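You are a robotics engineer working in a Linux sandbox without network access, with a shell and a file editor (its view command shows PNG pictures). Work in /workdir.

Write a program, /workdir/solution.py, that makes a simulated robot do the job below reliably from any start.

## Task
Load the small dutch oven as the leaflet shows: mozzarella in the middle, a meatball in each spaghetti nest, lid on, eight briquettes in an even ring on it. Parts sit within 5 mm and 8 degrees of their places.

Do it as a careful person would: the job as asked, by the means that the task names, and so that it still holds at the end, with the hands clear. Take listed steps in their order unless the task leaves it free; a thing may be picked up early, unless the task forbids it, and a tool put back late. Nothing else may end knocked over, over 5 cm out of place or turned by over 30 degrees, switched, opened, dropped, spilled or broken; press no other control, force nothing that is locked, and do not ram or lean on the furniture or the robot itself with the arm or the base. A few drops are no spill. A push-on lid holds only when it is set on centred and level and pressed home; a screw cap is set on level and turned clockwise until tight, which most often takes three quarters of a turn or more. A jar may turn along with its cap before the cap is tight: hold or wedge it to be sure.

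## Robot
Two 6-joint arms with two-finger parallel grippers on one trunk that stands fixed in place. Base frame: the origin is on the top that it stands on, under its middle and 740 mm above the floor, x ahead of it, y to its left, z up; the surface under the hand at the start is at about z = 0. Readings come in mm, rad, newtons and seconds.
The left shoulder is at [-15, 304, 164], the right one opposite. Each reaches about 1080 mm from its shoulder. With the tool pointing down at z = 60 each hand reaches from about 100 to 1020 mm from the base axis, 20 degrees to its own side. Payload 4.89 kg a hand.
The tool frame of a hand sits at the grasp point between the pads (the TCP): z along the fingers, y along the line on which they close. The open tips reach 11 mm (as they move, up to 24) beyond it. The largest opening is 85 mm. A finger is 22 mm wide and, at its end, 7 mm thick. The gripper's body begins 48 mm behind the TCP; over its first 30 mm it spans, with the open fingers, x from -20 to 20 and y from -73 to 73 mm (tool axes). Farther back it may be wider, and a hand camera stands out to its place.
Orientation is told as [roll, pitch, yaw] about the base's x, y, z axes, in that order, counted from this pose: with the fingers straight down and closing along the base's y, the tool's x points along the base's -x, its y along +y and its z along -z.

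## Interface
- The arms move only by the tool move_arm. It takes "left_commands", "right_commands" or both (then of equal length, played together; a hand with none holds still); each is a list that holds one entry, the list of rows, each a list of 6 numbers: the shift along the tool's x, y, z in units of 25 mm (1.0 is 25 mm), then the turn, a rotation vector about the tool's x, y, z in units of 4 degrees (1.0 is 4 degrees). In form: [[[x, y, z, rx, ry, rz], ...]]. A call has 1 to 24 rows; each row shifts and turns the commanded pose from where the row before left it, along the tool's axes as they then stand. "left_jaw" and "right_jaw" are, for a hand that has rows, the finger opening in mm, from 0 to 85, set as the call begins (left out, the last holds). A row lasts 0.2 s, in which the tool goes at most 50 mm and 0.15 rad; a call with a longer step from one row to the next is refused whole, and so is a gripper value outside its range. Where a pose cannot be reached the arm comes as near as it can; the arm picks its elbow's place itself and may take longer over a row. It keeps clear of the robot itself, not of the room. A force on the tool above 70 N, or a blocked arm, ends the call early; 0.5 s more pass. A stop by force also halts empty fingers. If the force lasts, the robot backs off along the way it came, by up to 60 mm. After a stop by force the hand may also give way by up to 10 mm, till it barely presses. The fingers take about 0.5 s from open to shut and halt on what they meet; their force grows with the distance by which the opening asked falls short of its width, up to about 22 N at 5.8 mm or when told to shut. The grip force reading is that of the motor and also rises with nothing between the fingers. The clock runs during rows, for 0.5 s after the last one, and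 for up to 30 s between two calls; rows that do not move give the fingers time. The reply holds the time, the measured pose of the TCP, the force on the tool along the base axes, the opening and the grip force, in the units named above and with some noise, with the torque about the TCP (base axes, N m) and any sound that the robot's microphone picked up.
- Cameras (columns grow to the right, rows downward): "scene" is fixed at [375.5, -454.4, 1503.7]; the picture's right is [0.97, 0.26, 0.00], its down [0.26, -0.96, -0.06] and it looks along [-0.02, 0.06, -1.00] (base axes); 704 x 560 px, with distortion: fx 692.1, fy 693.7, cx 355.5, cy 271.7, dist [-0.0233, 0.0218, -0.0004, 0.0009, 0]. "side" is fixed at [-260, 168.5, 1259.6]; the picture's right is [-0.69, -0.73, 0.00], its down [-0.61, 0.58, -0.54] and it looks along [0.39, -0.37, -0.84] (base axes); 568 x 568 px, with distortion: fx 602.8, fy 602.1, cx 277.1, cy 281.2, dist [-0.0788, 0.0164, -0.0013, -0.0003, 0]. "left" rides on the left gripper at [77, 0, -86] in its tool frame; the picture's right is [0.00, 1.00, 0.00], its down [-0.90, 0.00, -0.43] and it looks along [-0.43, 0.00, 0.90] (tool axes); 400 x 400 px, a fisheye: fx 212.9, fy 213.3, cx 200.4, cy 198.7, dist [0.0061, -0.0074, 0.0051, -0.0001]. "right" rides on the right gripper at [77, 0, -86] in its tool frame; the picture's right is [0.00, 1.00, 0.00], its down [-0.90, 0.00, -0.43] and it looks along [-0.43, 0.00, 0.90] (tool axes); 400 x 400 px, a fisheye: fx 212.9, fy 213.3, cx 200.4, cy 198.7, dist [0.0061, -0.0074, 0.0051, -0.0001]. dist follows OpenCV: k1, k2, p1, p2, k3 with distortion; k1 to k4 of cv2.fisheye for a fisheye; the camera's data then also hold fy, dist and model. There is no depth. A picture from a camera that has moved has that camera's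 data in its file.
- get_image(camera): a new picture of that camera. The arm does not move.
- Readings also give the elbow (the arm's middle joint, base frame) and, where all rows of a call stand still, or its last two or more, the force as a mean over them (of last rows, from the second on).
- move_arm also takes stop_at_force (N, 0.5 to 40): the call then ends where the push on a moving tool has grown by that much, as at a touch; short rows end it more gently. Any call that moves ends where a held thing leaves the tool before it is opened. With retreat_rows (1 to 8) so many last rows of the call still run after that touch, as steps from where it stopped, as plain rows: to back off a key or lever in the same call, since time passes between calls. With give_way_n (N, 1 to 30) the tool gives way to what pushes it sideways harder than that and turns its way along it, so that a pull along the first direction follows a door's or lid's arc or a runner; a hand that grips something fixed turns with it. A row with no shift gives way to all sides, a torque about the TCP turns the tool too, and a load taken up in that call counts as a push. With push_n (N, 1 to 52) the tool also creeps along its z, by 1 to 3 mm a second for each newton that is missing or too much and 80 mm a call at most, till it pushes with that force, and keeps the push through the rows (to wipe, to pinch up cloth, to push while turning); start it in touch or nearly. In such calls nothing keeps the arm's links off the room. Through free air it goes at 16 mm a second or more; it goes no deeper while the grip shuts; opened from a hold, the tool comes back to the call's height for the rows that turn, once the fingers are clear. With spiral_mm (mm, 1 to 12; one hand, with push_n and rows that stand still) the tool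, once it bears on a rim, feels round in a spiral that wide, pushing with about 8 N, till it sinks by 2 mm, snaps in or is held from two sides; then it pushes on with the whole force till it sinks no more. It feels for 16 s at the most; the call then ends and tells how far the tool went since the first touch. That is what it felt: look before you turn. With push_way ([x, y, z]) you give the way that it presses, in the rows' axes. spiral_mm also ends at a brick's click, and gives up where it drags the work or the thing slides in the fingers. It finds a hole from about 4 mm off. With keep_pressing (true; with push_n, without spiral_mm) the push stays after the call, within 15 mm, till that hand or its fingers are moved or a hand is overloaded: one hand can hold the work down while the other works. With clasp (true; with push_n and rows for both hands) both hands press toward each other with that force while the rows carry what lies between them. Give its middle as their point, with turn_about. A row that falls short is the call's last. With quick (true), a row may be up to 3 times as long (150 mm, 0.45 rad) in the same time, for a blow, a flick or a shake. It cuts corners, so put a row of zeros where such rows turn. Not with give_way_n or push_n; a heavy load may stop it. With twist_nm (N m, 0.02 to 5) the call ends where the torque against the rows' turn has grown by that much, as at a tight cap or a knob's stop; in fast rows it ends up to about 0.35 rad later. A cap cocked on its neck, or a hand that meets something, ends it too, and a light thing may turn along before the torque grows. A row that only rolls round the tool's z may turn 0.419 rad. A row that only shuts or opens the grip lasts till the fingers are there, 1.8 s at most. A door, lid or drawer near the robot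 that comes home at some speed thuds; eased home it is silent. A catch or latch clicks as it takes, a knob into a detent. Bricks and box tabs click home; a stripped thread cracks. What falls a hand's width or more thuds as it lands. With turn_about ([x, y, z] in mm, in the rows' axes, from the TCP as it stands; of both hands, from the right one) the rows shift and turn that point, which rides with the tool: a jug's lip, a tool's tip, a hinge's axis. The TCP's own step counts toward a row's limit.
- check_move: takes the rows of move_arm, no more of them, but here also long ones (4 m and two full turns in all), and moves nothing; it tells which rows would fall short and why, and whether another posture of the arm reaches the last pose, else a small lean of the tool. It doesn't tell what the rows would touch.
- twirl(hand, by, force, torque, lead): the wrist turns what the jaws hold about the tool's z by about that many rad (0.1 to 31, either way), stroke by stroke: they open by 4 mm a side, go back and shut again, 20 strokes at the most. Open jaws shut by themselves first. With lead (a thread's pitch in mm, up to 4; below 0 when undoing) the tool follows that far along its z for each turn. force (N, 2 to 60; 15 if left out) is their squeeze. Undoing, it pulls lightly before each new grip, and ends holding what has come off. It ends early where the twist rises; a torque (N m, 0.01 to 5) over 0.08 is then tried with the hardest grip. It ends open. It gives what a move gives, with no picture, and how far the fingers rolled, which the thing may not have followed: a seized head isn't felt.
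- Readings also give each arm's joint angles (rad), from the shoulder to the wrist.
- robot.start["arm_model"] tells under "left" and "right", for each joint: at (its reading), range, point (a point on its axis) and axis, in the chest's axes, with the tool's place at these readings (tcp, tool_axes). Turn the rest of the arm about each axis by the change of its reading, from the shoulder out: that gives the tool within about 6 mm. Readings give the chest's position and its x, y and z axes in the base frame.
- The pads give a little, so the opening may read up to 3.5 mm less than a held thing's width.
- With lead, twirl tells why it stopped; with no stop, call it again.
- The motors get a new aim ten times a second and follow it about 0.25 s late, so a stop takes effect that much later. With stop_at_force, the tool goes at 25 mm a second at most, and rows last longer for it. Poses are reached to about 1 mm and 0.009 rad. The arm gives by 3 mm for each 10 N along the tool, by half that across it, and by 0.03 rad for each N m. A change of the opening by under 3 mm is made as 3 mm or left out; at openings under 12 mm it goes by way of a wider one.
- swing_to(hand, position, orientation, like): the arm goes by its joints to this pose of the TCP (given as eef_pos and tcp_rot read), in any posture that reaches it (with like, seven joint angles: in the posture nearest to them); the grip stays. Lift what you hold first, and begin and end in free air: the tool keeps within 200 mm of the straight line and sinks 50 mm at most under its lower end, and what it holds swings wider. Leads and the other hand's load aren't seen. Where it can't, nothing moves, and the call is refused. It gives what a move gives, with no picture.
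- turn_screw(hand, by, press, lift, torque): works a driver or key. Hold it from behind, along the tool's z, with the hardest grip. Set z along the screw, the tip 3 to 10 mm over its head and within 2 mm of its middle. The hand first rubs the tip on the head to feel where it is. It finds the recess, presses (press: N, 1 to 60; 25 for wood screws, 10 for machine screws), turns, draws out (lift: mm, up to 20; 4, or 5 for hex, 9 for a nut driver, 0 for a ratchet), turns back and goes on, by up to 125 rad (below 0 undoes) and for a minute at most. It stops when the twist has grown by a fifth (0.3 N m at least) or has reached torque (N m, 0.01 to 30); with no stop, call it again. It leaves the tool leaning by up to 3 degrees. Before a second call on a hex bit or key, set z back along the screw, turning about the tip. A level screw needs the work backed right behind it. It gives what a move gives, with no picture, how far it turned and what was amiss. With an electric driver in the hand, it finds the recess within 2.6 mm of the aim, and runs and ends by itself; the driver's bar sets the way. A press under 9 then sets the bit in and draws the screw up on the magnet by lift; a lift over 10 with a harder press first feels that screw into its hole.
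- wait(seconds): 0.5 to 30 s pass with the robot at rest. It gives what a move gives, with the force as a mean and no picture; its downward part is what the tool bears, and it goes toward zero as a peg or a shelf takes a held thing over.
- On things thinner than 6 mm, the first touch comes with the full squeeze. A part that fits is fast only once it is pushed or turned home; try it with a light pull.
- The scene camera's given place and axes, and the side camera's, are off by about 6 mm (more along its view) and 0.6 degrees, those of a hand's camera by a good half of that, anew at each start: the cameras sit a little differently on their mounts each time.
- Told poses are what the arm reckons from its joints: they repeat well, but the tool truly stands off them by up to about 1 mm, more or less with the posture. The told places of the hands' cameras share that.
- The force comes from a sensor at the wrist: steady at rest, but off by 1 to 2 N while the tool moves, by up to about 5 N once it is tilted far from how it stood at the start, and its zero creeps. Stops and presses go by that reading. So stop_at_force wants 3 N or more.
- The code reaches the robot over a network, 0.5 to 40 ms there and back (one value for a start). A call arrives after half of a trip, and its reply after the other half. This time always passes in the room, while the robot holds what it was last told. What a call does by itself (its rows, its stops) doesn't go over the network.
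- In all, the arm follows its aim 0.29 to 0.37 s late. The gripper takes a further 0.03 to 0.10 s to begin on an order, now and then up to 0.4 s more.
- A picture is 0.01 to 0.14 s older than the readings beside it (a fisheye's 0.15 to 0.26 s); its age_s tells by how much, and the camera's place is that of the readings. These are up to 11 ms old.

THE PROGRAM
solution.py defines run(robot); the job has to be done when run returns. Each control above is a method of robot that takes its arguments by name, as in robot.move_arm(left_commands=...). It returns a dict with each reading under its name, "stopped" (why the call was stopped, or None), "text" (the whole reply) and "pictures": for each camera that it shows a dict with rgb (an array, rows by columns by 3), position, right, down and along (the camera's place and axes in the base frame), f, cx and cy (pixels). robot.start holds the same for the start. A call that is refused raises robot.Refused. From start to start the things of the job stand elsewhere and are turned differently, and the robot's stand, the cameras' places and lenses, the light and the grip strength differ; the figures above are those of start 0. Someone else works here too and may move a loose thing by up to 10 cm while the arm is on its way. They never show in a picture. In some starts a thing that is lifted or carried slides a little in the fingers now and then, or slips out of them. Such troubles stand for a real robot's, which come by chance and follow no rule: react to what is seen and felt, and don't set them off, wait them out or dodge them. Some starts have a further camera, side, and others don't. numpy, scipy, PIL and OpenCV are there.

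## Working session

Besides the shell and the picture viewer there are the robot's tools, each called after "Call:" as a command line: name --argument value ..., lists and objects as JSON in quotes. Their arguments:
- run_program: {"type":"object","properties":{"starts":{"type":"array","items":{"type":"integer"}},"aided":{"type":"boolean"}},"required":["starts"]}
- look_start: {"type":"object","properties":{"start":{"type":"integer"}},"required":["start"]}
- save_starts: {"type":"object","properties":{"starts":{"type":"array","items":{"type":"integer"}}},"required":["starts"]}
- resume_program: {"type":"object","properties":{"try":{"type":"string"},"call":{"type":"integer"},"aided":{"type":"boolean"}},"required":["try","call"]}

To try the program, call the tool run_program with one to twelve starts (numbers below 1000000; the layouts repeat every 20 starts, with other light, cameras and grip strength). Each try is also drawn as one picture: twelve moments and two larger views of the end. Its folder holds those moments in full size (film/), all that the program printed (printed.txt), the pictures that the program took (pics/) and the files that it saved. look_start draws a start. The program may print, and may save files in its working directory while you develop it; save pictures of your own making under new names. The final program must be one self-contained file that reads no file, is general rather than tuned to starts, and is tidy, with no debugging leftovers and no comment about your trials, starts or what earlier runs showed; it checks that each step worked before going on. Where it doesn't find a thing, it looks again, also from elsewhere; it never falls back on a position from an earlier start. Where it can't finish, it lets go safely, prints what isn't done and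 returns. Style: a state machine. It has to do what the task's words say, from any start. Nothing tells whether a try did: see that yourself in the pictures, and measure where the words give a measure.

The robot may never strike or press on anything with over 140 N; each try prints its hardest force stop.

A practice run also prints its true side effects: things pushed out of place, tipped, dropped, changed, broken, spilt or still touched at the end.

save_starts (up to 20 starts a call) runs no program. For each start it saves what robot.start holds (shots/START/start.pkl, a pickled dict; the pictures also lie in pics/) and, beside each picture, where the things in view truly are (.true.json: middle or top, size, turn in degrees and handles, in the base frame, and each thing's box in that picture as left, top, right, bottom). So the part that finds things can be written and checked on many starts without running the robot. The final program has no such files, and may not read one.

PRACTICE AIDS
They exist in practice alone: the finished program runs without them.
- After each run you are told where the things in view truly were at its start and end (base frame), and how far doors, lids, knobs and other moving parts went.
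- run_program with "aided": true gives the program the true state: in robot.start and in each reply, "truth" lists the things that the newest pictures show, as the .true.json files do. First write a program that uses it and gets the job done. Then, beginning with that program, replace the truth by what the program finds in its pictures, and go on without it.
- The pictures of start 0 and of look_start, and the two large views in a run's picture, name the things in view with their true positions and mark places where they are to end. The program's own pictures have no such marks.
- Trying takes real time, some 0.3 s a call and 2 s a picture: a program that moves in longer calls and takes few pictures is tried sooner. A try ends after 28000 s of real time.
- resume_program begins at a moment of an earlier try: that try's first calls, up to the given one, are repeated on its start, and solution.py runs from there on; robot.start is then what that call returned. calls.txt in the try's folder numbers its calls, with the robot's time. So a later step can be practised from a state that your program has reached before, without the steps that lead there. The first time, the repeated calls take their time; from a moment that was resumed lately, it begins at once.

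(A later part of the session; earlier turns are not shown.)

```bash
cd /workdir/dev; cat p_head.py p_view.py p_kit.py
```

```text
"""Loads the small dutch oven: mozzarella, nests, meatballs, lid and a ring of briquettes.

Lengths are in mm and angles in rad, in the robot's base frame. A pose is
[x, y, z, yaw, lean]: the jaws always close level, and the wrist leans towards the yaw.
"""
import math
from collections import Counter
from dataclasses import dataclass, field, replace
from enum import Enum, auto
from functools import cached_property
from itertools import islice

import cv2
import numpy as np
from scipy import ndimage
from scipy.optimize import least_squares
from scipy.spatial.transform import Rotation

DEG = math.pi / 180
UP = np.array([0.0, 0.0, 1.0])
TOOL_DOWN = np.diag([-1.0, 1.0, -1.0])
CAMERA_IN_TOOL = np.array([77.0, 0.0, -86.0])

# Sizes of the kit. The lid's heights count from its underside.
RIM_RADIUS, RIM_Z, SAUCE_RADIUS, SAUCE_Z, EAR_REACH, EAR_Z = 103.8, 104.1, 87.8, 33.4, 128.0, 95.0
LID_RADIUS, LID_FACE, LID_EDGE, LID_TOP, LID_SEAT = 107.0, 11.2, 22.5, 51.0, 99.0
BAR_LENGTH, BAR_WIDTH = 50.0, 13.0
PAGE_WIDTH, PAGE_HEIGHT, PAGE_LEAN = 420.0, 297.0, 30 * DEG
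TRAY_Z, NEST_FLOOR = 4.0, 11.5

# The leaflet's plan.
NEST_RING, BRIQUETTE_RING = 52.3, 71.3


def wrap(angle, period=2 * math.pi):
    return (angle + period / 2) % period - period / 2


def heading(angle):
    """Level unit vector(s) at an angle about the base's z."""
    return np.stack([np.cos(angle), np.sin(angle), np.zeros_like(angle, float)], -1)


def length(vectors):
    return np.sqrt(np.sum(np.square(vectors), -1))


def apart(points, others):
    """Distance in plan."""
    return length(np.asarray(points)[..., :2] - np.asarray(others)[..., :2])


def at_height(point, z):
    return np.array([point[0], point[1], z], float)


def tool_axes(poses):
    """The tool's x, y and z as the columns of a matrix."""
    ahead, lean = heading(poses[..., 3]), poses[..., 4, None]
    return np.stack([UP * np.sin(lean) - ahead * np.cos(lean),
                     heading(poses[..., 3] + math.pi / 2),
                     -UP * np.cos(lean) - ahead * np.sin(lean)], -1)


def tip_reach(opening):
    """How far the finger tips reach beyond the TCP."""
    return 24.3 - 57.15 * (1 - math.sqrt(1 - ((opening / 2 - 5.7) / 57.15) ** 2))


# ---------------------------------------------------------------- cameras

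class View:
    """A picture with its camera. For a hand's camera, opening is that of the fingers."""

    def __init__(self, picture, opening=None, mount=np.zeros(6)):
        self.rgb = cv2.GaussianBlur(picture["rgb"].astype(np.float32), (0, 0), 0.7)
        left, _, right = np.linalg.svd(np.array([picture[k] for k in ("right", "down", "along")]).T)
        self.told = np.array(picture["position"], float), left @ right
        self.focal = np.array([picture["f"], picture.get("fy", picture["f"])])
        self.middle = np.array([picture["cx"], picture["cy"]])
        self.dist = np.array(picture.get("dist", np.zeros(5)), float)
        self.fisheye = picture.get("model") == "fisheye"
        self.remount(mount)
        self.clear = np.zeros(self.rgb.shape[:2], np.uint8)
        self.clear[4:-4, 4:-4] = 1
        if opening is not None:
            self.hide_gripper(opening)

    def remount(self, mount):
        """Corrects the told place by a shift and a turn in the camera's own axes."""
        place, axes = self.told
        self.place = place + axes @ mount[:3]
        self.axes = axes @ Rotation.from_rotvec(mount[3:]).as_matrix()

    def hide_gripper(self, opening):
        rows, columns = np.indices(self.clear.shape)
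        self.clear[np.hypot(columns - self.middle[0], rows - self.middle[1]) > 228] = 0
        tilt = math.atan2(0.43, 0.90)
        turn = np.array([[0, -math.cos(tilt), -math.sin(tilt)], [1, 0, 0],
                         [0, -math.sin(tilt), math.cos(tilt)]])
        half, tip = opening / 2, tip_reach(opening)
        finger = [(12, half - 1.5, tip + 2), (12, half + 9, tip + 2), (12, half + 16, tip - 22),
                  (12, half + 16, tip - 45), (12, half - 1.5, tip - 45)]
        linkage = [(20, half - 1.5, tip - 43), (20, half + 28, tip - 40), (20, half + 52, tip - 66),
                   (20, 110, -85), (20, 0, -85)]
        body = [(20, 0, -52), (20, 60, -52), (20, 60, -110), (20, 0, -110)]
        for outline in (finger, linkage, body):
            for side in (-1, 1):
                corners = np.array([(x * way, y * side, z) for x, y, z in outline for way in (-1, 1)])
                pixels = self.lens((corners - CAMERA_IN_TOOL) @ turn)
                cv2.fillConvexPoly(self.clear, cv2.convexHull(pixels.round().astype(np.int32)), 0)

    def lens(self, points):
        """Pixels of points in the camera's axes."""
        if self.fisheye:
            radius = length(points[..., :2]) + 1e-9
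            angle = np.arctan2(radius, points[..., 2])
            bent = angle * np.polyval([*self.dist[3::-1], 1], angle ** 2)
            return points[..., :2] * (bent / radius)[..., None] * self.focal + self.middle
        k1, k2, p1, p2, k3 = self.dist
        x, y = np.moveaxis(points[..., :2] / np.maximum(points[..., 2:], 1.0), -1, 0).clip(-1.2, 1.2)
        square = x * x + y * y
        gain = np.polyval([k3, k2, k1, 1], square)
        return np.stack([x * gain + 2 * p1 * x * y + p2 * (square + 2 * x * x),
                         y * gain + 2 * p2 * x * y + p1 * (square + 2 * y * y)], -1) * self.focal + self.middle

    def project(self, points):
        return self.lens((points - self.place) @ self.axes)

    def rays(self, pixels):
        """Unit lines of sight through the pixels of a hand's camera."""
        flat = (pixels - self.middle) / self.focal
        bent = angle = length(flat) + 1e-9
        for _ in range(5):
            angle = bent / np.polyval([*self.dist[3::-1], 1], angle ** 2)
        return np.concatenate([flat * (np.sin(angle) / bent)[..., None], np.cos(angle)[..., None]], -1) @ self.axes.T

    def sample(self, image, points):
        """The image's values at a 2D array of points, and which of these are in clear sight."""
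        pixels = self.project(points).astype(np.float32)
        return (cv2.remap(image, pixels, None, cv2.INTER_CUBIC),
                cv2.remap(self.clear, pixels, None, cv2.INTER_NEAREST) > 0)

    @cached_property
    def grey(self):
        return self.rgb.mean(2)

    @cached_property
    def shade(self):
        return np.log(self.grey + 8)

    @cached_property
    def white(self):
        """The grey level of the bright things in view."""
        return np.percentile(self.grey[self.clear > 0], 90)

    @cached_property
    def red(self):
        return self.tint(1, -1, 0)

    @cached_property
    def green(self):
        return self.tint(0, 1, -1)

    def tint(self, *weights):
        """A difference of colour channels, free of brightness and of the camera's colour cast."""
        tint = self.rgb @ np.float32(weights) / (3 * self.grey + 20)
        return tint - np.median(tint[(self.clear > 0) & (np.ptp(self.rgb, axis=2) < 0.2 * self.grey + 2)])

    def sees(self, point):
        return self.sample(self.clear, point[None, None])[1].item()


def level_grid(centre, half_x, half_y, step):
    """Points of a level patch; rows run along x and columns along y."""
    x, y = np.meshgrid(np.arange(-half_x, half_x + 1e-6, step), np.arange(-half_y, half_y + 1e-6, step),
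                       indexing="ij")
    return centre + np.stack([x, y, np.zeros_like(x)], -1)


def disc_mean(values, seen, inner, outer, step):
    """Mean of the seen values in a ring round each cell, and the share of the ring that is seen."""
    span = np.arange(-math.ceil(outer / step), math.ceil(outer / step) + 1) * step
    radius = np.hypot(*np.meshgrid(span, span))
    kernel = ((radius >= inner) & (radius <= outer)).astype(np.float32)
    total, share = (cv2.filter2D(image.astype(np.float32), -1, kernel / kernel.sum(), borderType=cv2.BORDER_CONSTANT)
                    for image in (values * seen, seen))
    return total / np.maximum(share, 0.02), share


def trace(view, image, points, outward, reach):
    """How far out from each point the image rises most steeply, how steeply, and if that is in sight."""
    step = max(0.25, reach / 24)
    offsets = np.arange(-reach, reach + 1e-6, step)
    values, seen = view.sample(image, points[:, None] + outward[:, None] * offsets[:, None])
    slope = ndimage.gaussian_filter(values, (1, 2), order=(0, 1), mode=("wrap", "nearest")) / step
    best, rows = slope[:, 1:-1].argmax(1) + 1, np.arange(len(points))
    before, peak, after = (slope[rows, best + shift] for shift in (-1, 0, 1))
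    fine = (before - after) / np.minimum(2 * (before - 2 * peak + after), -1e-9)
    return offsets[best] + step * fine.clip(-1, 1), peak, seen.all(1)


# ---------------------------------------------------------------- the kit

@dataclass(frozen=True)
class Grip:
    """One way to take a thing, with the openings to come with, to ask for and to let go with."""
    turns: tuple  # yaws of the hand against the thing's
    width: float
    opened: float
    shut: float
    released: float
    feel: float = 0.0    # on a thing that dents or breaks, the jaws feel on from `shut` in steps of this
    higher: float = 0.0  # it holds the thing this much above the usual point


@dataclass(frozen=True)
class Kind:
    name: str
    radius: float
    height: float
    grip_z: float         # the pads hold it this far above its underside ...
    bite: float           # ... and the tips reach this far past that point
    grips: tuple
    profile: tuple = ()   # (radius, z) of the edges that can make its outline
    colour: tuple = None  # red less green and green less blue, where it has a colour
    period: float = 0.0   # it looks the same after this turn; 0 if it is round
    lean: float = 25 * DEG  # a lean of the wrist beyond this is unwelcome


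def rounded(radius, height, power):
    """The profile of a body that bulges like a ball (power 2) or a pillow."""
    return tuple((radius * (1 - abs(share) ** power) ** (1 / power), height * (1 + share) / 2)
                 for share in np.linspace(-0.9, 0.9, 19))


def grips(turns, width, shut, feel=0.0, higher=0.0):
    """The grips for a small part: one with room to spare, one for tight places and,
    if the part can be held higher up, one that clears a rim."""
    tight = Grip(turns, width, width + 5, shut, width + 4, feel)
    return (replace(tight, opened=width + 10, released=width + 4.5), tight) + (replace(tight, higher=higher),) * (higher > 0)


ANY_TURN = tuple(np.arange(0, 360, 15) * DEG)
SQUARE_TURNS = tuple(np.arange(0, 360, 90) * DEG)
MOZZARELLA = Kind("mozzarella", 18, 22, 16, 6, grips(ANY_TURN, 36, 35, feel=0.2), ((16.6, 2), (17.5, 5), (17.5, 19)))
NEST = Kind("nest", 27, 26, 18, 7, grips(ANY_TURN, 53, 53.4, feel=0.4), ((25.4, 2.5), (26.5, 13), (24.8, 23.5)),
            (0.077, 0.129))
# The fingers don't fit into a nest, so a meatball is held with their very tips and nearly upright.
MEATBALL = Kind("meatball", 14.5, 27, 13.5, 0.5, grips(ANY_TURN, 29, 25), rounded(14.5, 24, 2), (0.13, 0.066), lean=10 * DEG)
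BRIQUETTE = Kind("briquette", 22, 26, 13, 4, grips(SQUARE_TURNS, 40.5, 35, higher=3.5), rounded(21.2, 24, 2.6),
                 period=math.pi / 2)
LID = Kind("lid", LID_RADIUS, LID_TOP, 45, 16, (Grip(SQUARE_TURNS[::2], BAR_WIDTH, 34, 0, 30),
                                                Grip(SQUARE_TURNS[1::2], BAR_LENGTH, 68, 0, 64)), period=math.pi)
FOOD = (MOZZARELLA, NEST, MEATBALL)


@dataclass(eq=False)
class Spot:
    """Where a thing stands or is to stand: the middle of its underside, and its turn."""
    place: np.ndarray
    yaw: float = 0.0
    kind: Kind = None
    brim: float = 0.0  # the finger tips have to stay above this
    axis: np.ndarray = field(default_factory=UP.copy)
    match: float = 1.0  # the share of its outline that showed in the picture

    @property
    def tilt(self):
        return math.acos(np.clip(self.axis[2], -1, 1))

    @property
    def overturned(self):
        return self.axis[2] < 0

    @property
    def middle(self):
        return self.place + UP * self.kind.height / 2


def grip_poses(spot, grip, turns, leans):
    """Poses that hold a thing on a spot, for all pairs of turn and lean."""
    poses = np.zeros((len(turns), len(leans), 5))
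    poses[..., 3], poses[..., 4] = spot.yaw + np.array(turns)[:, None], leans
    poses[..., :3] = (spot.place + UP * (spot.kind.grip_z + grip.higher)
                      - tool_axes(poses)[..., 2] * (tip_reach(grip.width) - spot.kind.bite))
    lowest = poses[..., 2] - tip_reach(grip.width) * np.cos(leans) - 11 * abs(np.sin(leans))
    poses[..., 2] += np.maximum(spot.brim - lowest, 0)
    return poses


def raised(poses, height):
    return poses + np.array([0, 0, height, 0, 0])
```

```bash
cd /workdir/dev; cat p_find.py
```

```text
# ---------------------------------------------------------------- finding the large things

TABLE_MIDDLE, TABLE_HALF = np.array([350.0, 0.0, 0.0]), (450, 1000)


def find_oven(views):
    """Rough place of the oven, from the red disc of its sauce; None if it doesn't show."""
    step = 5.0
    grid = level_grid(at_height(TABLE_MIDDLE, SAUCE_Z), *TABLE_HALF, step)
    score = np.zeros(grid.shape[:2])
    for view in views:
        tint, seen = view.sample(cv2.GaussianBlur(view.red, (0, 0), 1), grid)
        red = tint > 0.085
        inside, share = disc_mean(red, seen, 0, SAUCE_RADIUS - 6, step)
        outside, _ = disc_mean(red, seen, SAUCE_RADIUS + 12, SAUCE_RADIUS + 40, step)
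        score += np.maximum(inside * share - outside, 0) ** 2
    score = ndimage.gaussian_filter(score, 2)
    best = np.unravel_index(score.argmax(), score.shape)
    return at_height(grid[best], 0) if score[best] > 0.4 ** 2 else None


def page_axes(yaw):
    """The leaflet's directions: to its reader's left, up the page and out of its face."""
    ahead = heading(yaw)
    return (heading(yaw + math.pi / 2), ahead * math.sin(PAGE_LEAN) + UP * math.cos(PAGE_LEAN),
            UP * math.sin(PAGE_LEAN) - ahead * math.cos(PAGE_LEAN))


def find_leaflet(view, oven):
    """The leaflet behind the oven, from the blank margin of its page; None if it doesn't show."""
    along = np.linspace(-0.48, 0.48, 30) * PAGE_WIDTH
    upward = np.linspace(0.03, 0.7, 15) * PAGE_HEIGHT
    border = np.array([(u, 0, 0, 1) for u in along]
                      + [(way * PAGE_WIDTH / 2, v, -way, 0) for v in upward for way in (-1, 1)])
    yellow = cv2.GaussianBlur(view.tint(0.5, 0.5, -1), (0, 0), 0.7)

    def best(middle, half, step, yaws):
        places = level_grid(middle, *half, step).reshape(-1, 1, 3)
        found = []
        for yaw in yaws:
            axes = np.array(page_axes(yaw)[:2])
            (inner, seen), (outer, also) = (
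                view.sample(yellow, places + (border[:, :2] + way * step * border[:, 2:]) @ axes) for way in (1, -1))
            score = (np.tanh((inner - outer) / 0.02) * (seen & also)).sum(1) / ((seen & also).sum(1) + 30)
            found.append((score.max(), yaw, places[score.argmax(), 0]))
        return max(found, key=lambda entry: entry[0])

    _, yaw, place = best(oven + [180, 0, 0], (110, 350), 10, np.arange(-16, 17, 4) * DEG)
    score, yaw, place = best(place, (12, 20), 4, yaw + np.arange(-3, 4) * DEG)
    return Spot(place, yaw) if score > 0.25 else None


@dataclass(frozen=True)
class Ring:
    """A circular edge, across which the feature rises outwards by at least `slope` a mm."""
    radius: float
    z: float
    feature: callable
    slope: float
    hidden_from: float  # a camera this far out on a side doesn't see the edge there


AROUND = heading(np.arange(0, 360, 3) * DEG)
OVEN_RINGS = (Ring(SAUCE_RADIUS, SAUCE_Z, lambda view: view.rgb[..., 1] - view.rgb[..., 0], 0.8, 100),
              Ring(RIM_RADIUS, RIM_Z, lambda view: view.grey, 1.5, 90))
LID_RINGS = (Ring(99.2, LID_FACE, lambda view: -view.grey, 1.0, 70),
             Ring(104.6, LID_EDGE, lambda view: view.grey, 1.5, 70))
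MOUNT_LEEWAY = np.array([3, 3, 3, 0.4 * DEG, 0.4 * DEG, 0.4 * DEG])


def soften(misses):
    """Takes the weight off large misses."""
    return misses / np.sqrt((np.hypot(1, misses / 0.4) + 1) / 2)


def fit_rings(views, rings, rough, free=(1, 1, 0, 0, 0), calibrate=False):
    """Fits a round thing to its edges; None if they aren't there.

    Gives its place, its axis and the cameras' mount. `free` tells which of x, y, z and the
    two tilts may change.
    """
    leeway = np.r_[np.multiply(free, [40, 40, 15, 0.15, 0.15]), MOUNT_LEEWAY * calibrate]
    images = [[ring.feature(view) for ring in rings] for view in views]

    def unpack(trial):
        values = np.zeros(11)
        values[leeway > 0] = trial * leeway[leeway > 0]
        return rough + values[:3], Rotation.from_rotvec([*values[3:5], 0]).as_matrix(), values[5:]

    def misses(trial):
        place, axes, mount = unpack(trial)
        found = []
        for view, ring, pixels in edges:
            if calibrate:
                view.remount(mount)
            centre, rays = place + ring.z * axes[:, 2], view.rays(pixels)
            hits = view.place + rays * ((centre - view.place) @ axes[:, 2] / (rays @ axes[:, 2]))[:, None]
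            found.append(length(hits - centre) - ring.radius)
        return found

    fit = np.zeros(np.count_nonzero(leeway))
    for reach in (16, 6, 3):
        place, axes, _ = unpack(fit)
        outward, edges, in_sight = AROUND @ axes.T, [], []
        for view, features in zip(views, images):
            for ring, image in zip(rings, features):
                circle = place + ring.z * axes[:, 2] + ring.radius * outward
                offset, slope, seen = trace(view, image, circle, outward, reach)
                seen &= outward @ (view.place - place) < ring.hidden_from
                in_sight.append(seen.sum())
                edges.append((view, ring, view.project(circle + offset[:, None] * outward)[seen & (slope > ring.slope)]))
        fit = least_squares(lambda trial: np.r_[soften(np.concatenate(misses(trial))), trial], fit).x
    hits, in_sight = np.reshape([[np.sum(abs(miss) < 1) for miss in misses(fit)], in_sight], (2, len(views), -1))
    shown = np.all(hits.sum(1) > np.maximum(0.32 * in_sight.sum(1), 16)) and np.all(hits >= 0.12 * in_sight)
    return unpack(fit) if shown else None


def find_ears(views, centre):
    """The oven's turn: the direction, away from the robot, that is square to its ears."""
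    angles = np.arange(0, 360, 0.5) * DEG
    points = at_height(centre, EAR_Z) + heading(angles) * np.linspace(EAR_REACH - 14, EAR_REACH - 7, 5)[:, None, None]
    outside = at_height(centre, EAR_Z) + heading(angles) * np.linspace(EAR_REACH + 4, EAR_REACH + 9, 3)[:, None, None]
    flank, tip, half_width = 0, 0, 24
    for view in views:
        (ear, seen), (beyond, also) = view.sample(view.shade, points), view.sample(view.shade, outside)
        ear, seen = ear.mean(0), seen.all(0)
        rise = np.tanh(ndimage.gaussian_filter1d(ear, 1.5, order=1, mode="wrap") / 0.1) * ndimage.minimum_filter1d(seen, 7)
        flank = flank + ndimage.gaussian_filter1d(np.roll(rise, -half_width) - np.roll(rise, half_width), 2, mode="wrap")
        tip = tip + ndimage.uniform_filter1d(np.tanh((beyond.mean(0) - ear) / 0.3) * seen * also.all(0), 30, mode="wrap")
    score = (flank + tip).reshape(2, -1).sum(0)
    near = score.argmax() + np.arange(-10, 11)
    weights = np.maximum(flank.reshape(2, -1).sum(0).take(near, mode="wrap"), 0) ** 2 + 1e-9
    return wrap(np.average(near, weights=weights) * 0.5 * DEG - math.pi / 2, math.pi)


def outline_match(view, image, grid, step, points, normals, noise):
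    """For each cell of a level grid, how well the image's slopes point out of an outline round it."""
    values, seen = view.sample(image, grid)
    seen = ndimage.binary_erosion(seen, iterations=2).astype(np.float32)
    slopes = np.array([ndimage.gaussian_filter(values, 1.2, order=order) / step for order in ((1, 0), (0, 1))])
    slopes *= seen / np.sqrt(np.sum(slopes ** 2, 0) + noise ** 2)
    cells = np.round(points[:, :2] / step).astype(int)
    half, sums = abs(cells).max(), []
    for layer, weights in ((slopes[0], normals[:, 0]), (slopes[1], normals[:, 1]), (seen, 1.0)):
        kernel = np.zeros((2 * half + 1,) * 2, np.float32)
        np.add.at(kernel, tuple(cells.T + half), weights / len(cells))
        sums.append(cv2.filter2D(layer, -1, kernel, borderType=cv2.BORDER_CONSTANT))
    return (sums[0] + sums[1]) / np.maximum(sums[2], 0.7)


def peaks(score, grid, step, spacing, least):
    """The cells that are best within a spacing, best first."""
    top = (score == ndimage.maximum_filter(score, 2 * round(spacing / step) + 1)) & (score > least)
    return grid[top][np.argsort(-score[top])]


def spot_lids(view, centre, reach):
    """Rough places, best first, of what may be the lid on the level of a centre."""
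    step = 3.0
    grid = level_grid(centre + UP * LID_EDGE, reach + LID_RADIUS, reach + LID_RADIUS, step)
    score = outline_match(view, view.shade, grid, step, AROUND * LID_RINGS[1].radius, AROUND, 0.03)
    return [place - UP * LID_EDGE for place in peaks(score, grid, step, 60, 0.4) if apart(place, centre) < reach]


def find_bar(views, place, axes):
    """The direction of the lid's handle, from the long edges of its bar and from its posts."""
    angles = np.arange(0, 180, 0.5) * DEG
    along, across = heading(angles)[:, None] @ axes.T, heading(angles + math.pi / 2)[:, None] @ axes.T
    middle = place + axes[:, 2] * (LID_TOP - 1.5) + along * np.linspace(-20, 20, 15)[:, None]
    score = 0
    for view in views:
        bands, seen = zip(*(view.sample(view.shade, middle + across * shift) for shift in np.arange(-12, 12.1, 0.5)))
        seen = np.array(seen[1:]) & np.array(seen[:-1])
        score = score + np.sum(((np.diff(bands, axis=0) * seen).sum(2) / (seen.sum(2) + 3)) ** 2, 0)
    score = ndimage.gaussian_filter1d(score, 2, mode="wrap")
    return angles[score.argmax()]


def fit_lid(views, rough):
    """The lid near a rough place, or None. It counts as level unless it fits only with a tilt;
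    then it is given the place under its handle."""
    fit = fit_rings(views, LID_RINGS, rough, (1, 1, 1, 0, 0)) or fit_rings(views, LID_RINGS, rough, (1, 1, 1, 1, 1))
    if fit is None:
        return None
    place, axes, _ = fit
    place[2] = next((level for level in (0, LID_SEAT) if abs(place[2] - level) < 2), place[2])
    lid = Spot(place + (axes[:, 2] - UP) * LID.grip_z, find_bar(views, place, axes), LID, axis=axes[:, 2])
    return None if top_colour(views[0], lid, 0.3, 0.6)[0] > 0.05 else lid


# ---------------------------------------------------------------- finding the small parts

def unlike(view, kind):
    """An image that is low on a kind of part and rises at its outline."""
    if kind.colour:
        return np.hypot(view.red - kind.colour[0], view.green - kind.colour[1]) * 5
    return -15 * view.green - 0.7 * view.shade if kind is MOZZARELLA else view.shade


def plan_outline(kind, yaw):
    """A part's outline of radius 1, seen from above, and its outward normals."""
    power, way = 3.0 if kind.period else 2.0, AROUND[::2]
    points = way / np.sum(abs(way) ** power, 1, keepdims=True) ** (1 / power)
    normals = np.sign(points) * abs(points) ** (power - 1)
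    turn = Rotation.from_rotvec(UP * yaw)
    return turn.apply(points), turn.apply(normals / length(normals)[:, None])


def silhouette(view, spot):
    """The points of a part that make its outline in a view, and their outward normals."""
    outline, normals = plan_outline(spot.kind, spot.yaw)
    radii, heights = np.array(spot.kind.profile).T
    points = spot.place + outline[:, None] * radii[:, None] + UP * heights[:, None]
    spread = np.sum((points - view.place) * normals[:, None], -1) / (view.place[2] - points[..., 2])
    return points[np.arange(len(points)), spread.argmax(1)], normals


def spot_parts(view, kind, centre, reach):
    """Rough spots, best first, of what may be parts of a kind on the level of a centre."""
    radius, z = max(kind.profile)
    step, image = 1.5, unlike(view, kind)
    grid = level_grid(centre + UP * z, reach + radius, reach + radius, step)
    yaws = np.arange(0, kind.period or 1e-3, 15 * DEG)
    scores = np.array([outline_match(view, image, grid, step, points * radius, normals, 0.012)
                       for points, normals in (plan_outline(kind, yaw) for yaw in yaws)])
    cells = peaks(scores.max(0), np.moveaxis(np.indices(grid.shape[:2]), 0, -1), step, radius * 0.8, 0.42)
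    return [Spot(grid[row, column] - UP * z, yaws[scores[:, row, column].argmax()], kind)
            for row, column in cells[:30] if apart(grid[row, column], centre) < reach]


def fit_part(views, rough):
    """Fits a part to its outline, and with two views its height as well; None if it isn't one."""
    kind, spot = rough.kind, replace(rough)
    sink, least = (3, 0.5) if len(views) > 1 else (0.01, 0.62 if kind.colour else 0.76)
    images = [unlike(view, kind) for view in views]
    for reach in (6, 4, 2.5, 2.5):
        terms, offsets, trust = [], [], []
        for view, image in zip(views, images):
            points, normals = silhouette(view, spot)
            offset, slope, seen = trace(view, image, points, normals, reach)
            rise = np.sum((points - view.place) * normals, 1) / (view.place[2] - points[:, 2])
            turn = np.cross(points - spot.place, normals)[:, 2]
            terms.append(np.c_[normals[:, :2], rise, turn, np.ones(len(rise))][seen])
            offsets.append(offset[seen])
            trust.append(np.clip(slope[seen] / 0.03 - 0.2, 0, 1))
        counts = [len(offset) for offset in offsets]
        if min(counts) < 8 or counts[0] < 22:
            return None
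        terms, offsets, trust = np.concatenate(terms), np.concatenate(offsets), np.concatenate(trust)
        prior = np.diag((2 / np.array([30, 30, sink, 1, 0.6])) ** 2)
        pull = prior @ [0, 0, rough.place[2] - spot.place[2], 0, 0]
        change = np.zeros(5)
        for softness in (reach, 2, 1, 0.7, 0.7):
            weights = trust / (1 + ((offsets - terms @ change) / softness) ** 2)
            change = np.linalg.solve(terms.T * weights @ terms + prior, terms.T * weights @ offsets + pull)
        spot.place, spot.yaw = spot.place + change[:3], spot.yaw + change[3]
    hits = trust * (abs(offsets - terms @ change) < 1.0)
    spot.match = min(share.mean() for share in np.split(hits, np.cumsum(counts)[:-1]))
    if spot.match < least or not looks_like(views[0], spot):
        return None
    spot.axis = -UP if kind is NEST and shows_underside(views[0], spot) else UP
    return spot


def top_colour(view, spot, inner, outer):
    """Median red, green and grey in a ring on a part's top, between shares of its radius."""
    top = spot.place + UP * spot.kind.height * 0.9 + AROUND * spot.kind.radius * np.linspace(inner, outer, 3)[:, None, None]
    values, seen = zip(*(view.sample(image, top) for image in (view.red, view.green, view.grey)))
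    return [np.median(value[seen[0]]) if seen[0].mean() > 0.3 else math.nan for value in values]


def shows_underside(view, nest):
    """Whether a nest is bright in its middle, where it has a dark hollow if it stands upright."""
    (_, green, middle), (_, _, wall) = top_colour(view, nest, 0.1, 0.45), top_colour(view, nest, 0.75, 0.85)
    return middle > 0.8 * wall and green > 0.11


def looks_like(view, spot):
    """Whether a spot has the looks of its kind."""
    kind = spot.kind
    red, green, grey = top_colour(view, spot, *((0.75, 0.85) if kind is NEST else (0.25, 0.55)))
    if kind.colour:
        return math.hypot(red - kind.colour[0], green - kind.colour[1]) < (0.06 if kind is NEST else 0.04)
    light = grey / view.white
    return abs(red) < 0.03 and abs(green - 0.005) < 0.035 and (light > 0.85 if kind is MOZZARELLA else light < 0.8)


class Mottling:
    """The pattern on the briquettes' faces. It is learnt from those on the tray, and finds them
    on the lid, against which their outlines hardly show."""
    RADIUS = 15
    DISC = length(level_grid(np.zeros(3), RADIUS, RADIUS, 1)) <= RADIUS
    YAWS = np.arange(0, 360, 3) * DEG

    def __init__(self):
        self.faces = []  # for each face that was seen, the patches that show it

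    @staticmethod
    def speckles(view, centre, half, yaw=0.0):
        """The fine detail on the tops of briquettes round a place, in cells of a mm, and the cells' places."""
        grid = centre + level_grid(np.zeros(3), half + 6, half + 6, 1) @ Rotation.from_rotvec(-UP * yaw).as_matrix()
        shade, seen = view.sample(view.shade, grid + UP * (BRIQUETTE.height - 3))
        detail = ndimage.gaussian_filter(shade, 0.6) - ndimage.gaussian_filter(shade, 2)
        return (np.tanh(detail / 0.04) * seen)[6:-6, 6:-6], grid[6:-6, 6:-6]

    def learn(self, view, spot):
        patch = self.speckles(view, spot.place, self.RADIUS, spot.yaw)[0]
        pairs = [(face, np.rot90(patch, turn)) for face in self.faces for turn in range(4)]
        likeness = [np.corrcoef(np.mean(face, 0)[self.DISC], turned[self.DISC])[0, 1] for face, turned in pairs]
        if max(likeness, default=0) > 0.25:
            face, turned = pairs[np.argmax(likeness)]
            face.append(turned)
        else:
            self.faces.append([patch])

    def scores(self, image, face):
        """For each yaw and cell, how well a face fits the image there."""
        pattern = np.mean(face, 0)
        pattern = pattern - pattern[self.DISC].mean()
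        own = np.sum(pattern[self.DISC] ** 2)
        energy = cv2.filter2D(image ** 2, -1, self.DISC.astype(np.float32))
        return np.array([cv2.filter2D(image, -1, ndimage.rotate(pattern, yaw / DEG, reshape=False) * self.DISC)
                         for yaw in self.YAWS]) / np.sqrt(own * (energy + own))

    def find(self, view, centre, reach):
        """The briquettes on the level of a centre."""
        image, grid = self.speckles(view, centre, reach + self.RADIUS)
        found = []
        for face in sorted(self.faces, key=len, reverse=True):
            scores = self.scores(image, face)
            for place in peaks(scores.max(0), grid, 1, 20, 0.44):
                near = apart(grid, place) < 3
                weights = np.maximum(scores[:, near] - scores[:, near].max() + 0.05, 0)
                if apart(place, centre) < reach and all(apart(place, spot.place) > 30 for spot in found):
                    found.append(Spot(np.average(grid[near], 0, weights.sum(0)),
                                      np.angle(weights.sum(1) @ np.exp(1j * self.YAWS)), match=scores[:, near].max()))
        return found
```

```bash
cd /workdir/dev; cat p_arm.py p_room.py
```

```text
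# ---------------------------------------------------------------- the arms' geometry

UPPER_ARM, FOREARM, WRIST_SIDE, WRIST_LINK, WRIST_TO_TCP = 425.0, 392.0, 134.0, 100.0, 242.0
DRUM_OFFSET, DRUM_RADIUS = 132.0, 87.0


def hand_balls(opening):
    """Balls [x, y, z, radius] in the tool's axes that cover the gripper and its camera."""
    half, tip = opening / 2, tip_reach(opening)
    body = [[0, 0, -z, 42] for z in (92, 125, 165)] + [[80, 0, -92, 21], [86, 0, -106, 24], [60, 0, -125, 18]]
    finger = [[0, 36 + half * 0.38, -66, 22], [0, half + 18, tip - 57, 15], [0, 18, -68, 24], [0, half + 8, tip - 34, 12]]
    for across, out, back, radius in (((-9, 9), 25.7, 50, 7), ((-13, 13), 7.7, 44.5, 7),
                                      ((-4, 4), 6, 21, 7), ((-7.5, 0, 7.5), 3.5, 3.5, 3.5)):
        finger += [[x, half + out, tip - back, radius] for x in across]
    return np.array(body + [[x, side * y, z, radius] for x, y, z, radius in finger for side in (-1, 1)], float)


def load_balls(kind):
    """Balls, from the TCP and along the base's axes, that cover a thing in the hand."""
    if kind is LID:
        return np.array([[*(way[:2] * 95), -41, 13] for way in AROUND[::5]] + [[0, 0, -41, 13]])
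    return np.array([[0.0, 0, -15, 22]] if kind else np.zeros((0, 4)))


def gap_between(balls, others):
    """Smallest gap, for each pose, between two sets of balls."""
    balls, others = balls.astype(np.float32)[:, :, None], others.astype(np.float32)[:, None]
    square = sum((balls[..., axis] - others[..., axis]) ** 2 for axis in range(3))
    return (np.sqrt(square) - balls[..., 3] - others[..., 3]).min((1, 2))


class Chain:
    """Inverse kinematics of one arm, and the balls that cover its links."""

    def __init__(self, shoulder):
        self.shoulder = shoulder
        self.sign = 1.0 if shoulder[1] < 0 else -1.0

    def to_polar(self, poses):
        """[swivel, reach and height of the wrist, yaw against the swivel, lean]."""
        wrist = poses[..., :3] - WRIST_TO_TCP * tool_axes(poses)[..., 2] - self.shoulder
        reach = np.sqrt(np.maximum(length(wrist[..., :2]) ** 2 - WRIST_SIDE ** 2, 1.0))
        swivel = wrap(np.arctan2(wrist[..., 1], wrist[..., 0]) - self.sign * np.arctan2(WRIST_SIDE, reach))
        return np.stack([swivel, reach, wrist[..., 2], wrap(poses[..., 3] - swivel), poses[..., 4]], -1)

    def from_polar(self, polar):
        swivel = polar[..., 0]
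        wrist = (self.shoulder + heading(swivel) * polar[..., 1, None] + UP * polar[..., 2, None]
                 + heading(swivel + self.sign * math.pi / 2) * WRIST_SIDE)
        poses = np.concatenate([wrist, (swivel + polar[..., 3])[..., None], polar[..., 4:]], -1)
        poses[..., :3] += WRIST_TO_TCP * tool_axes(poses)[..., 2]
        return poses

    def posture(self, poses, tool, load):
        """For each pose the balls of the links and those of the tool and its load, and how far the
        arm is, in mm or like measure, from the limits of the joints and from meeting itself."""
        axes, polar = tool_axes(poses), self.to_polar(poses)
        out, side = heading(polar[:, 0]), heading(polar[:, 0] + self.sign * math.pi / 2)
        wrist = poses[:, :3] - WRIST_TO_TCP * axes[..., 2]
        link = self.sign * np.cross(axes[..., 2], side)
        spread = length(link)
        link = link / np.maximum(spread, 1e-6)[:, None]
        fore_end = wrist - WRIST_LINK * link - WRIST_SIDE * side
        far, high = np.sum((fore_end - self.shoulder) * out, -1), fore_end[:, 2] - self.shoulder[2]
        span = np.hypot(far, high)
        inner = (UPPER_ARM ** 2 + span ** 2 - FOREARM ** 2) / (2 * UPPER_ARM * span)
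        lift = np.arctan2(far, high) - np.arccos(np.clip(inner, -1, 1))
        elbow = self.shoulder + UPPER_ARM * (out * np.sin(lift)[:, None] + UP * np.cos(lift)[:, None])
        roll = np.arctan2(np.sum(axes[..., 2] * np.cross(-link, axes[..., 0]), -1), np.sum(-link * axes[..., 0], -1))
        fore = fore_end - elbow
        bend = wrap(np.arctan2(np.sum(fore * out, -1), fore[:, 2])
                    + np.arctan2(link[:, 2], np.sum(link * out, -1)) - 1.8)

        def rod(start, end, radius, count):
            centres = start[:, None] + (end - start)[:, None] * np.linspace(0, 1, count)[:, None]
            return np.concatenate([centres, np.full((len(poses), count, 1), radius)], -1)

        top = np.broadcast_to(self.shoulder, elbow.shape)
        column = rod(top - 130 * UP, top, 75, 3)
        upper = rod(top + DRUM_OFFSET * side, elbow + DRUM_OFFSET * side, DRUM_RADIUS, 10)
        forearm = rod(elbow + 7 * side, fore_end + 7 * side, 48, 10)
        wrists = np.concatenate([rod(fore_end, fore_end + 127 * side, 48, 4), rod(wrist - 125 * link, wrist, 48, 3),
                                 rod(wrist - 26 * axes[..., 2], wrist + 36 * axes[..., 2], 46, 2)], 1)
        hand = np.concatenate([poses[:, None, :3] + np.einsum("nij,kj->nki", axes, tool[:, :3]),
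                               np.broadcast_to(tool[:, 3:], (len(poses), len(tool), 1))], -1)
        hand = np.concatenate([hand, poses[:, None, :4] * [1, 1, 1, 0] + load], 1)
        root = np.concatenate([column, upper], 1)
        ease = np.min([gap_between(wrists, root), gap_between(hand, root) - 18, gap_between(hand, forearm) - 12,
                       span - 150, (800 - span) / 2, polar[:, 1] - 140, 150 * (lift + 1.5), 150 * (spread - 0.3),
                       150 * (2.8 - abs(polar[:, 0])), 150 * (2.95 - abs(roll)), 150 * (2.8 - abs(bend))], 0)
        return np.concatenate([root, forearm, wrists], 1), hand, ease


# ---------------------------------------------------------------- what is known of the room

POLE = np.array([[-10 - 0.2 * z, 0, z + 70, 55] for z in range(0, 700, 50)] + [[35, 0, 70, 48]], float)


def corner_gap(outside, above):
    """Gap to a body, from how far a point lies beside it and above it."""
    return np.hypot(np.maximum(outside, 0), np.maximum(above, 0)) + np.minimum(np.maximum(outside, above), 0)


def wall_gap(balls, centre, foot, top):
    """Gap to a thin round wall whose section runs from foot to top, both (radius, z)."""
    section, run = np.stack([apart(balls, centre), balls[..., 2] - centre[2]], -1) - foot, np.subtract(top, foot)
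    return length(section - np.clip(section @ run / (run @ run), 0, 1)[..., None] * run) - 2.5


@dataclass
class Room:
    oven: Spot = None
    leaflet: Spot = None
    things: list = field(default_factory=list)
    ground: list = field(default_factory=list)  # [x, y, radius] of the patches where the kit was seen

    def gap(self, balls, taken=None):
        """Smallest gap, for each pose, from balls to the room; they may touch what is to be taken."""
        place, ears = self.oven.place, self.oven.yaw + math.pi / 2
        gaps = [balls[..., 2], wall_gap(balls, place, (85, 0), (RIM_RADIUS - 2.5, RIM_Z - 2.5))]
        gaps += [length(balls[..., :3] - place - heading(ears + turn * DEG) * (EAR_REACH - 12) - UP * (EAR_Z - 6)) - 13
                 for turn in (-7, 7, 173, 187)]
        posts = [(place, SAUCE_RADIUS, SAUCE_Z)]
        for thing in self.things:
            if thing.kind is LID:
                gaps.append(wall_gap(balls, thing.place, (102, 3), (LID_RADIUS - 1.5, LID_EDGE - 2)))
                posts.append((thing.place, 100, thing.place[2] + LID_FACE))
                posts += [(thing.place + heading(thing.yaw) * shift, 8, thing.place[2] + LID_TOP)
                          for shift in (-18, -6, 6, 18) if thing is not taken]
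            elif thing is not taken:
                posts.append((thing.place, thing.kind.radius, thing.place[2] + thing.kind.height))
        gaps += [corner_gap(apart(balls, place) - radius, balls[..., 2] - top) for place, radius, top in posts]
        if self.leaflet:
            left, _, face = page_axes(self.leaflet.yaw)
            offset = balls[..., :3] - self.leaflet.place
            beside = np.hypot(np.maximum(abs(offset @ left) - PAGE_WIDTH / 2 - 20, 0), np.maximum(offset @ face - 8, 0))
            gaps.append(corner_gap(beside, offset[..., 2] - PAGE_HEIGHT * math.cos(PAGE_LEAN) - 25))
            gaps.append(PAGE_HEIGHT * math.sin(PAGE_LEAN) + 70 - offset[..., 0])
        return np.minimum((np.min(gaps, 0) - balls[..., 3]).min(1), gap_between(balls, POLE[None]))

    def beyond(self, balls):
        """How far balls lie outside the ground on which the kit was seen."""
        patches = np.array(self.ground)
        return (apart(balls[:, :, None], patches) - patches[:, 2]).min(2)

    def overhang(self, balls):
        """How far low balls reach out over unknown ground."""
        reach = np.minimum(self.beyond(balls), 3 * (170 - balls[..., 2]) + 2 * balls[..., 3]) + balls[..., 3]
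        return np.maximum(reach, 0).max(1)

    def unknown_gap(self, balls):
        """Gap to what may stand on unknown ground: the farther out, the higher it may be."""
        flank = (balls[..., 2] - 2.5 * (self.beyond(balls) - 110)) / 2.7
        return (np.maximum(flank, balls[..., 2] - 280) - balls[..., 3]).min(1)

    def free(self, balls, taken):
        return np.minimum(self.gap(balls, taken), self.unknown_gap(balls))

    def lid(self):
        return next((thing for thing in self.things if thing.kind is LID), None)

    def covered(self):
        return self.lid() is not None and self.lid().place[2] > RIM_Z / 2

    def on_oven(self, spot):
        return apart(spot.place, self.oven.place) < RIM_RADIUS

    def stand(self, kind, place, yaw=0.0):
        """The spot of a small part that stands on whatever there is at a place."""
        z, brim, lid = TRAY_Z, 0.0, self.lid()
        if lid and apart(place, lid.place) < LID_RADIUS:
            z, brim = lid.place[2] + LID_FACE, lid.place[2] + LID_FACE + 7
        elif kind is MEATBALL and (nest := self.nearest(NEST, place, 12)):
            z, brim = nest.place[2] + NEST_FLOOR, nest.place[2] + NEST.height
        elif apart(place, self.oven.place) < RIM_RADIUS:
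            z = SAUCE_Z
        return Spot(at_height(place, z), yaw, kind, brim)

    def nearest(self, kind, place, reach):
        near = [thing for thing in self.things if thing.kind is kind and apart(thing.place, place) < reach]
        return min(near, key=lambda thing: apart(thing.place, place), default=None)

    def add(self, thing):
        self.things.append(thing)
        self.ground.append([*thing.place[:2], thing.kind.radius + 12])

    def shows(self, view, thing):
        """Whether a view has a good sight of where a thing stands."""
        rim = thing.middle + AROUND[::10] * thing.kind.radius
        share = (view.place[2] - RIM_Z) / (view.place[2] - thing.middle[2])
        through = apart(view.place + (rim - view.place) * share, self.oven.place) < RIM_RADIUS
        hidden = thing.place[2] < RIM_Z / 2 and (through.any() if self.covered() or not self.on_oven(thing) else not through.all())
        steep = apart(view.place, thing.place) < 0.7 * (view.place[2] - thing.middle[2])
        return steep and not hidden and view.sample(view.clear, rim[None])[1].mean() > 0.8

    def hides(self, eye, point):
        """Whether the leaflet, whose drawings look like parts, lies on a line of sight."""
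        left, upward, face = page_axes(self.leaflet.yaw)
        before, behind = (eye - self.leaflet.place) @ face, (point - self.leaflet.place) @ face
        hit = eye + (point - eye) * before / (before - behind + 1e-9) - self.leaflet.place
        return before * behind < 0 and abs(hit @ left) < PAGE_WIDTH / 2 + 15 and hit @ upward < PAGE_HEIGHT + 25
```

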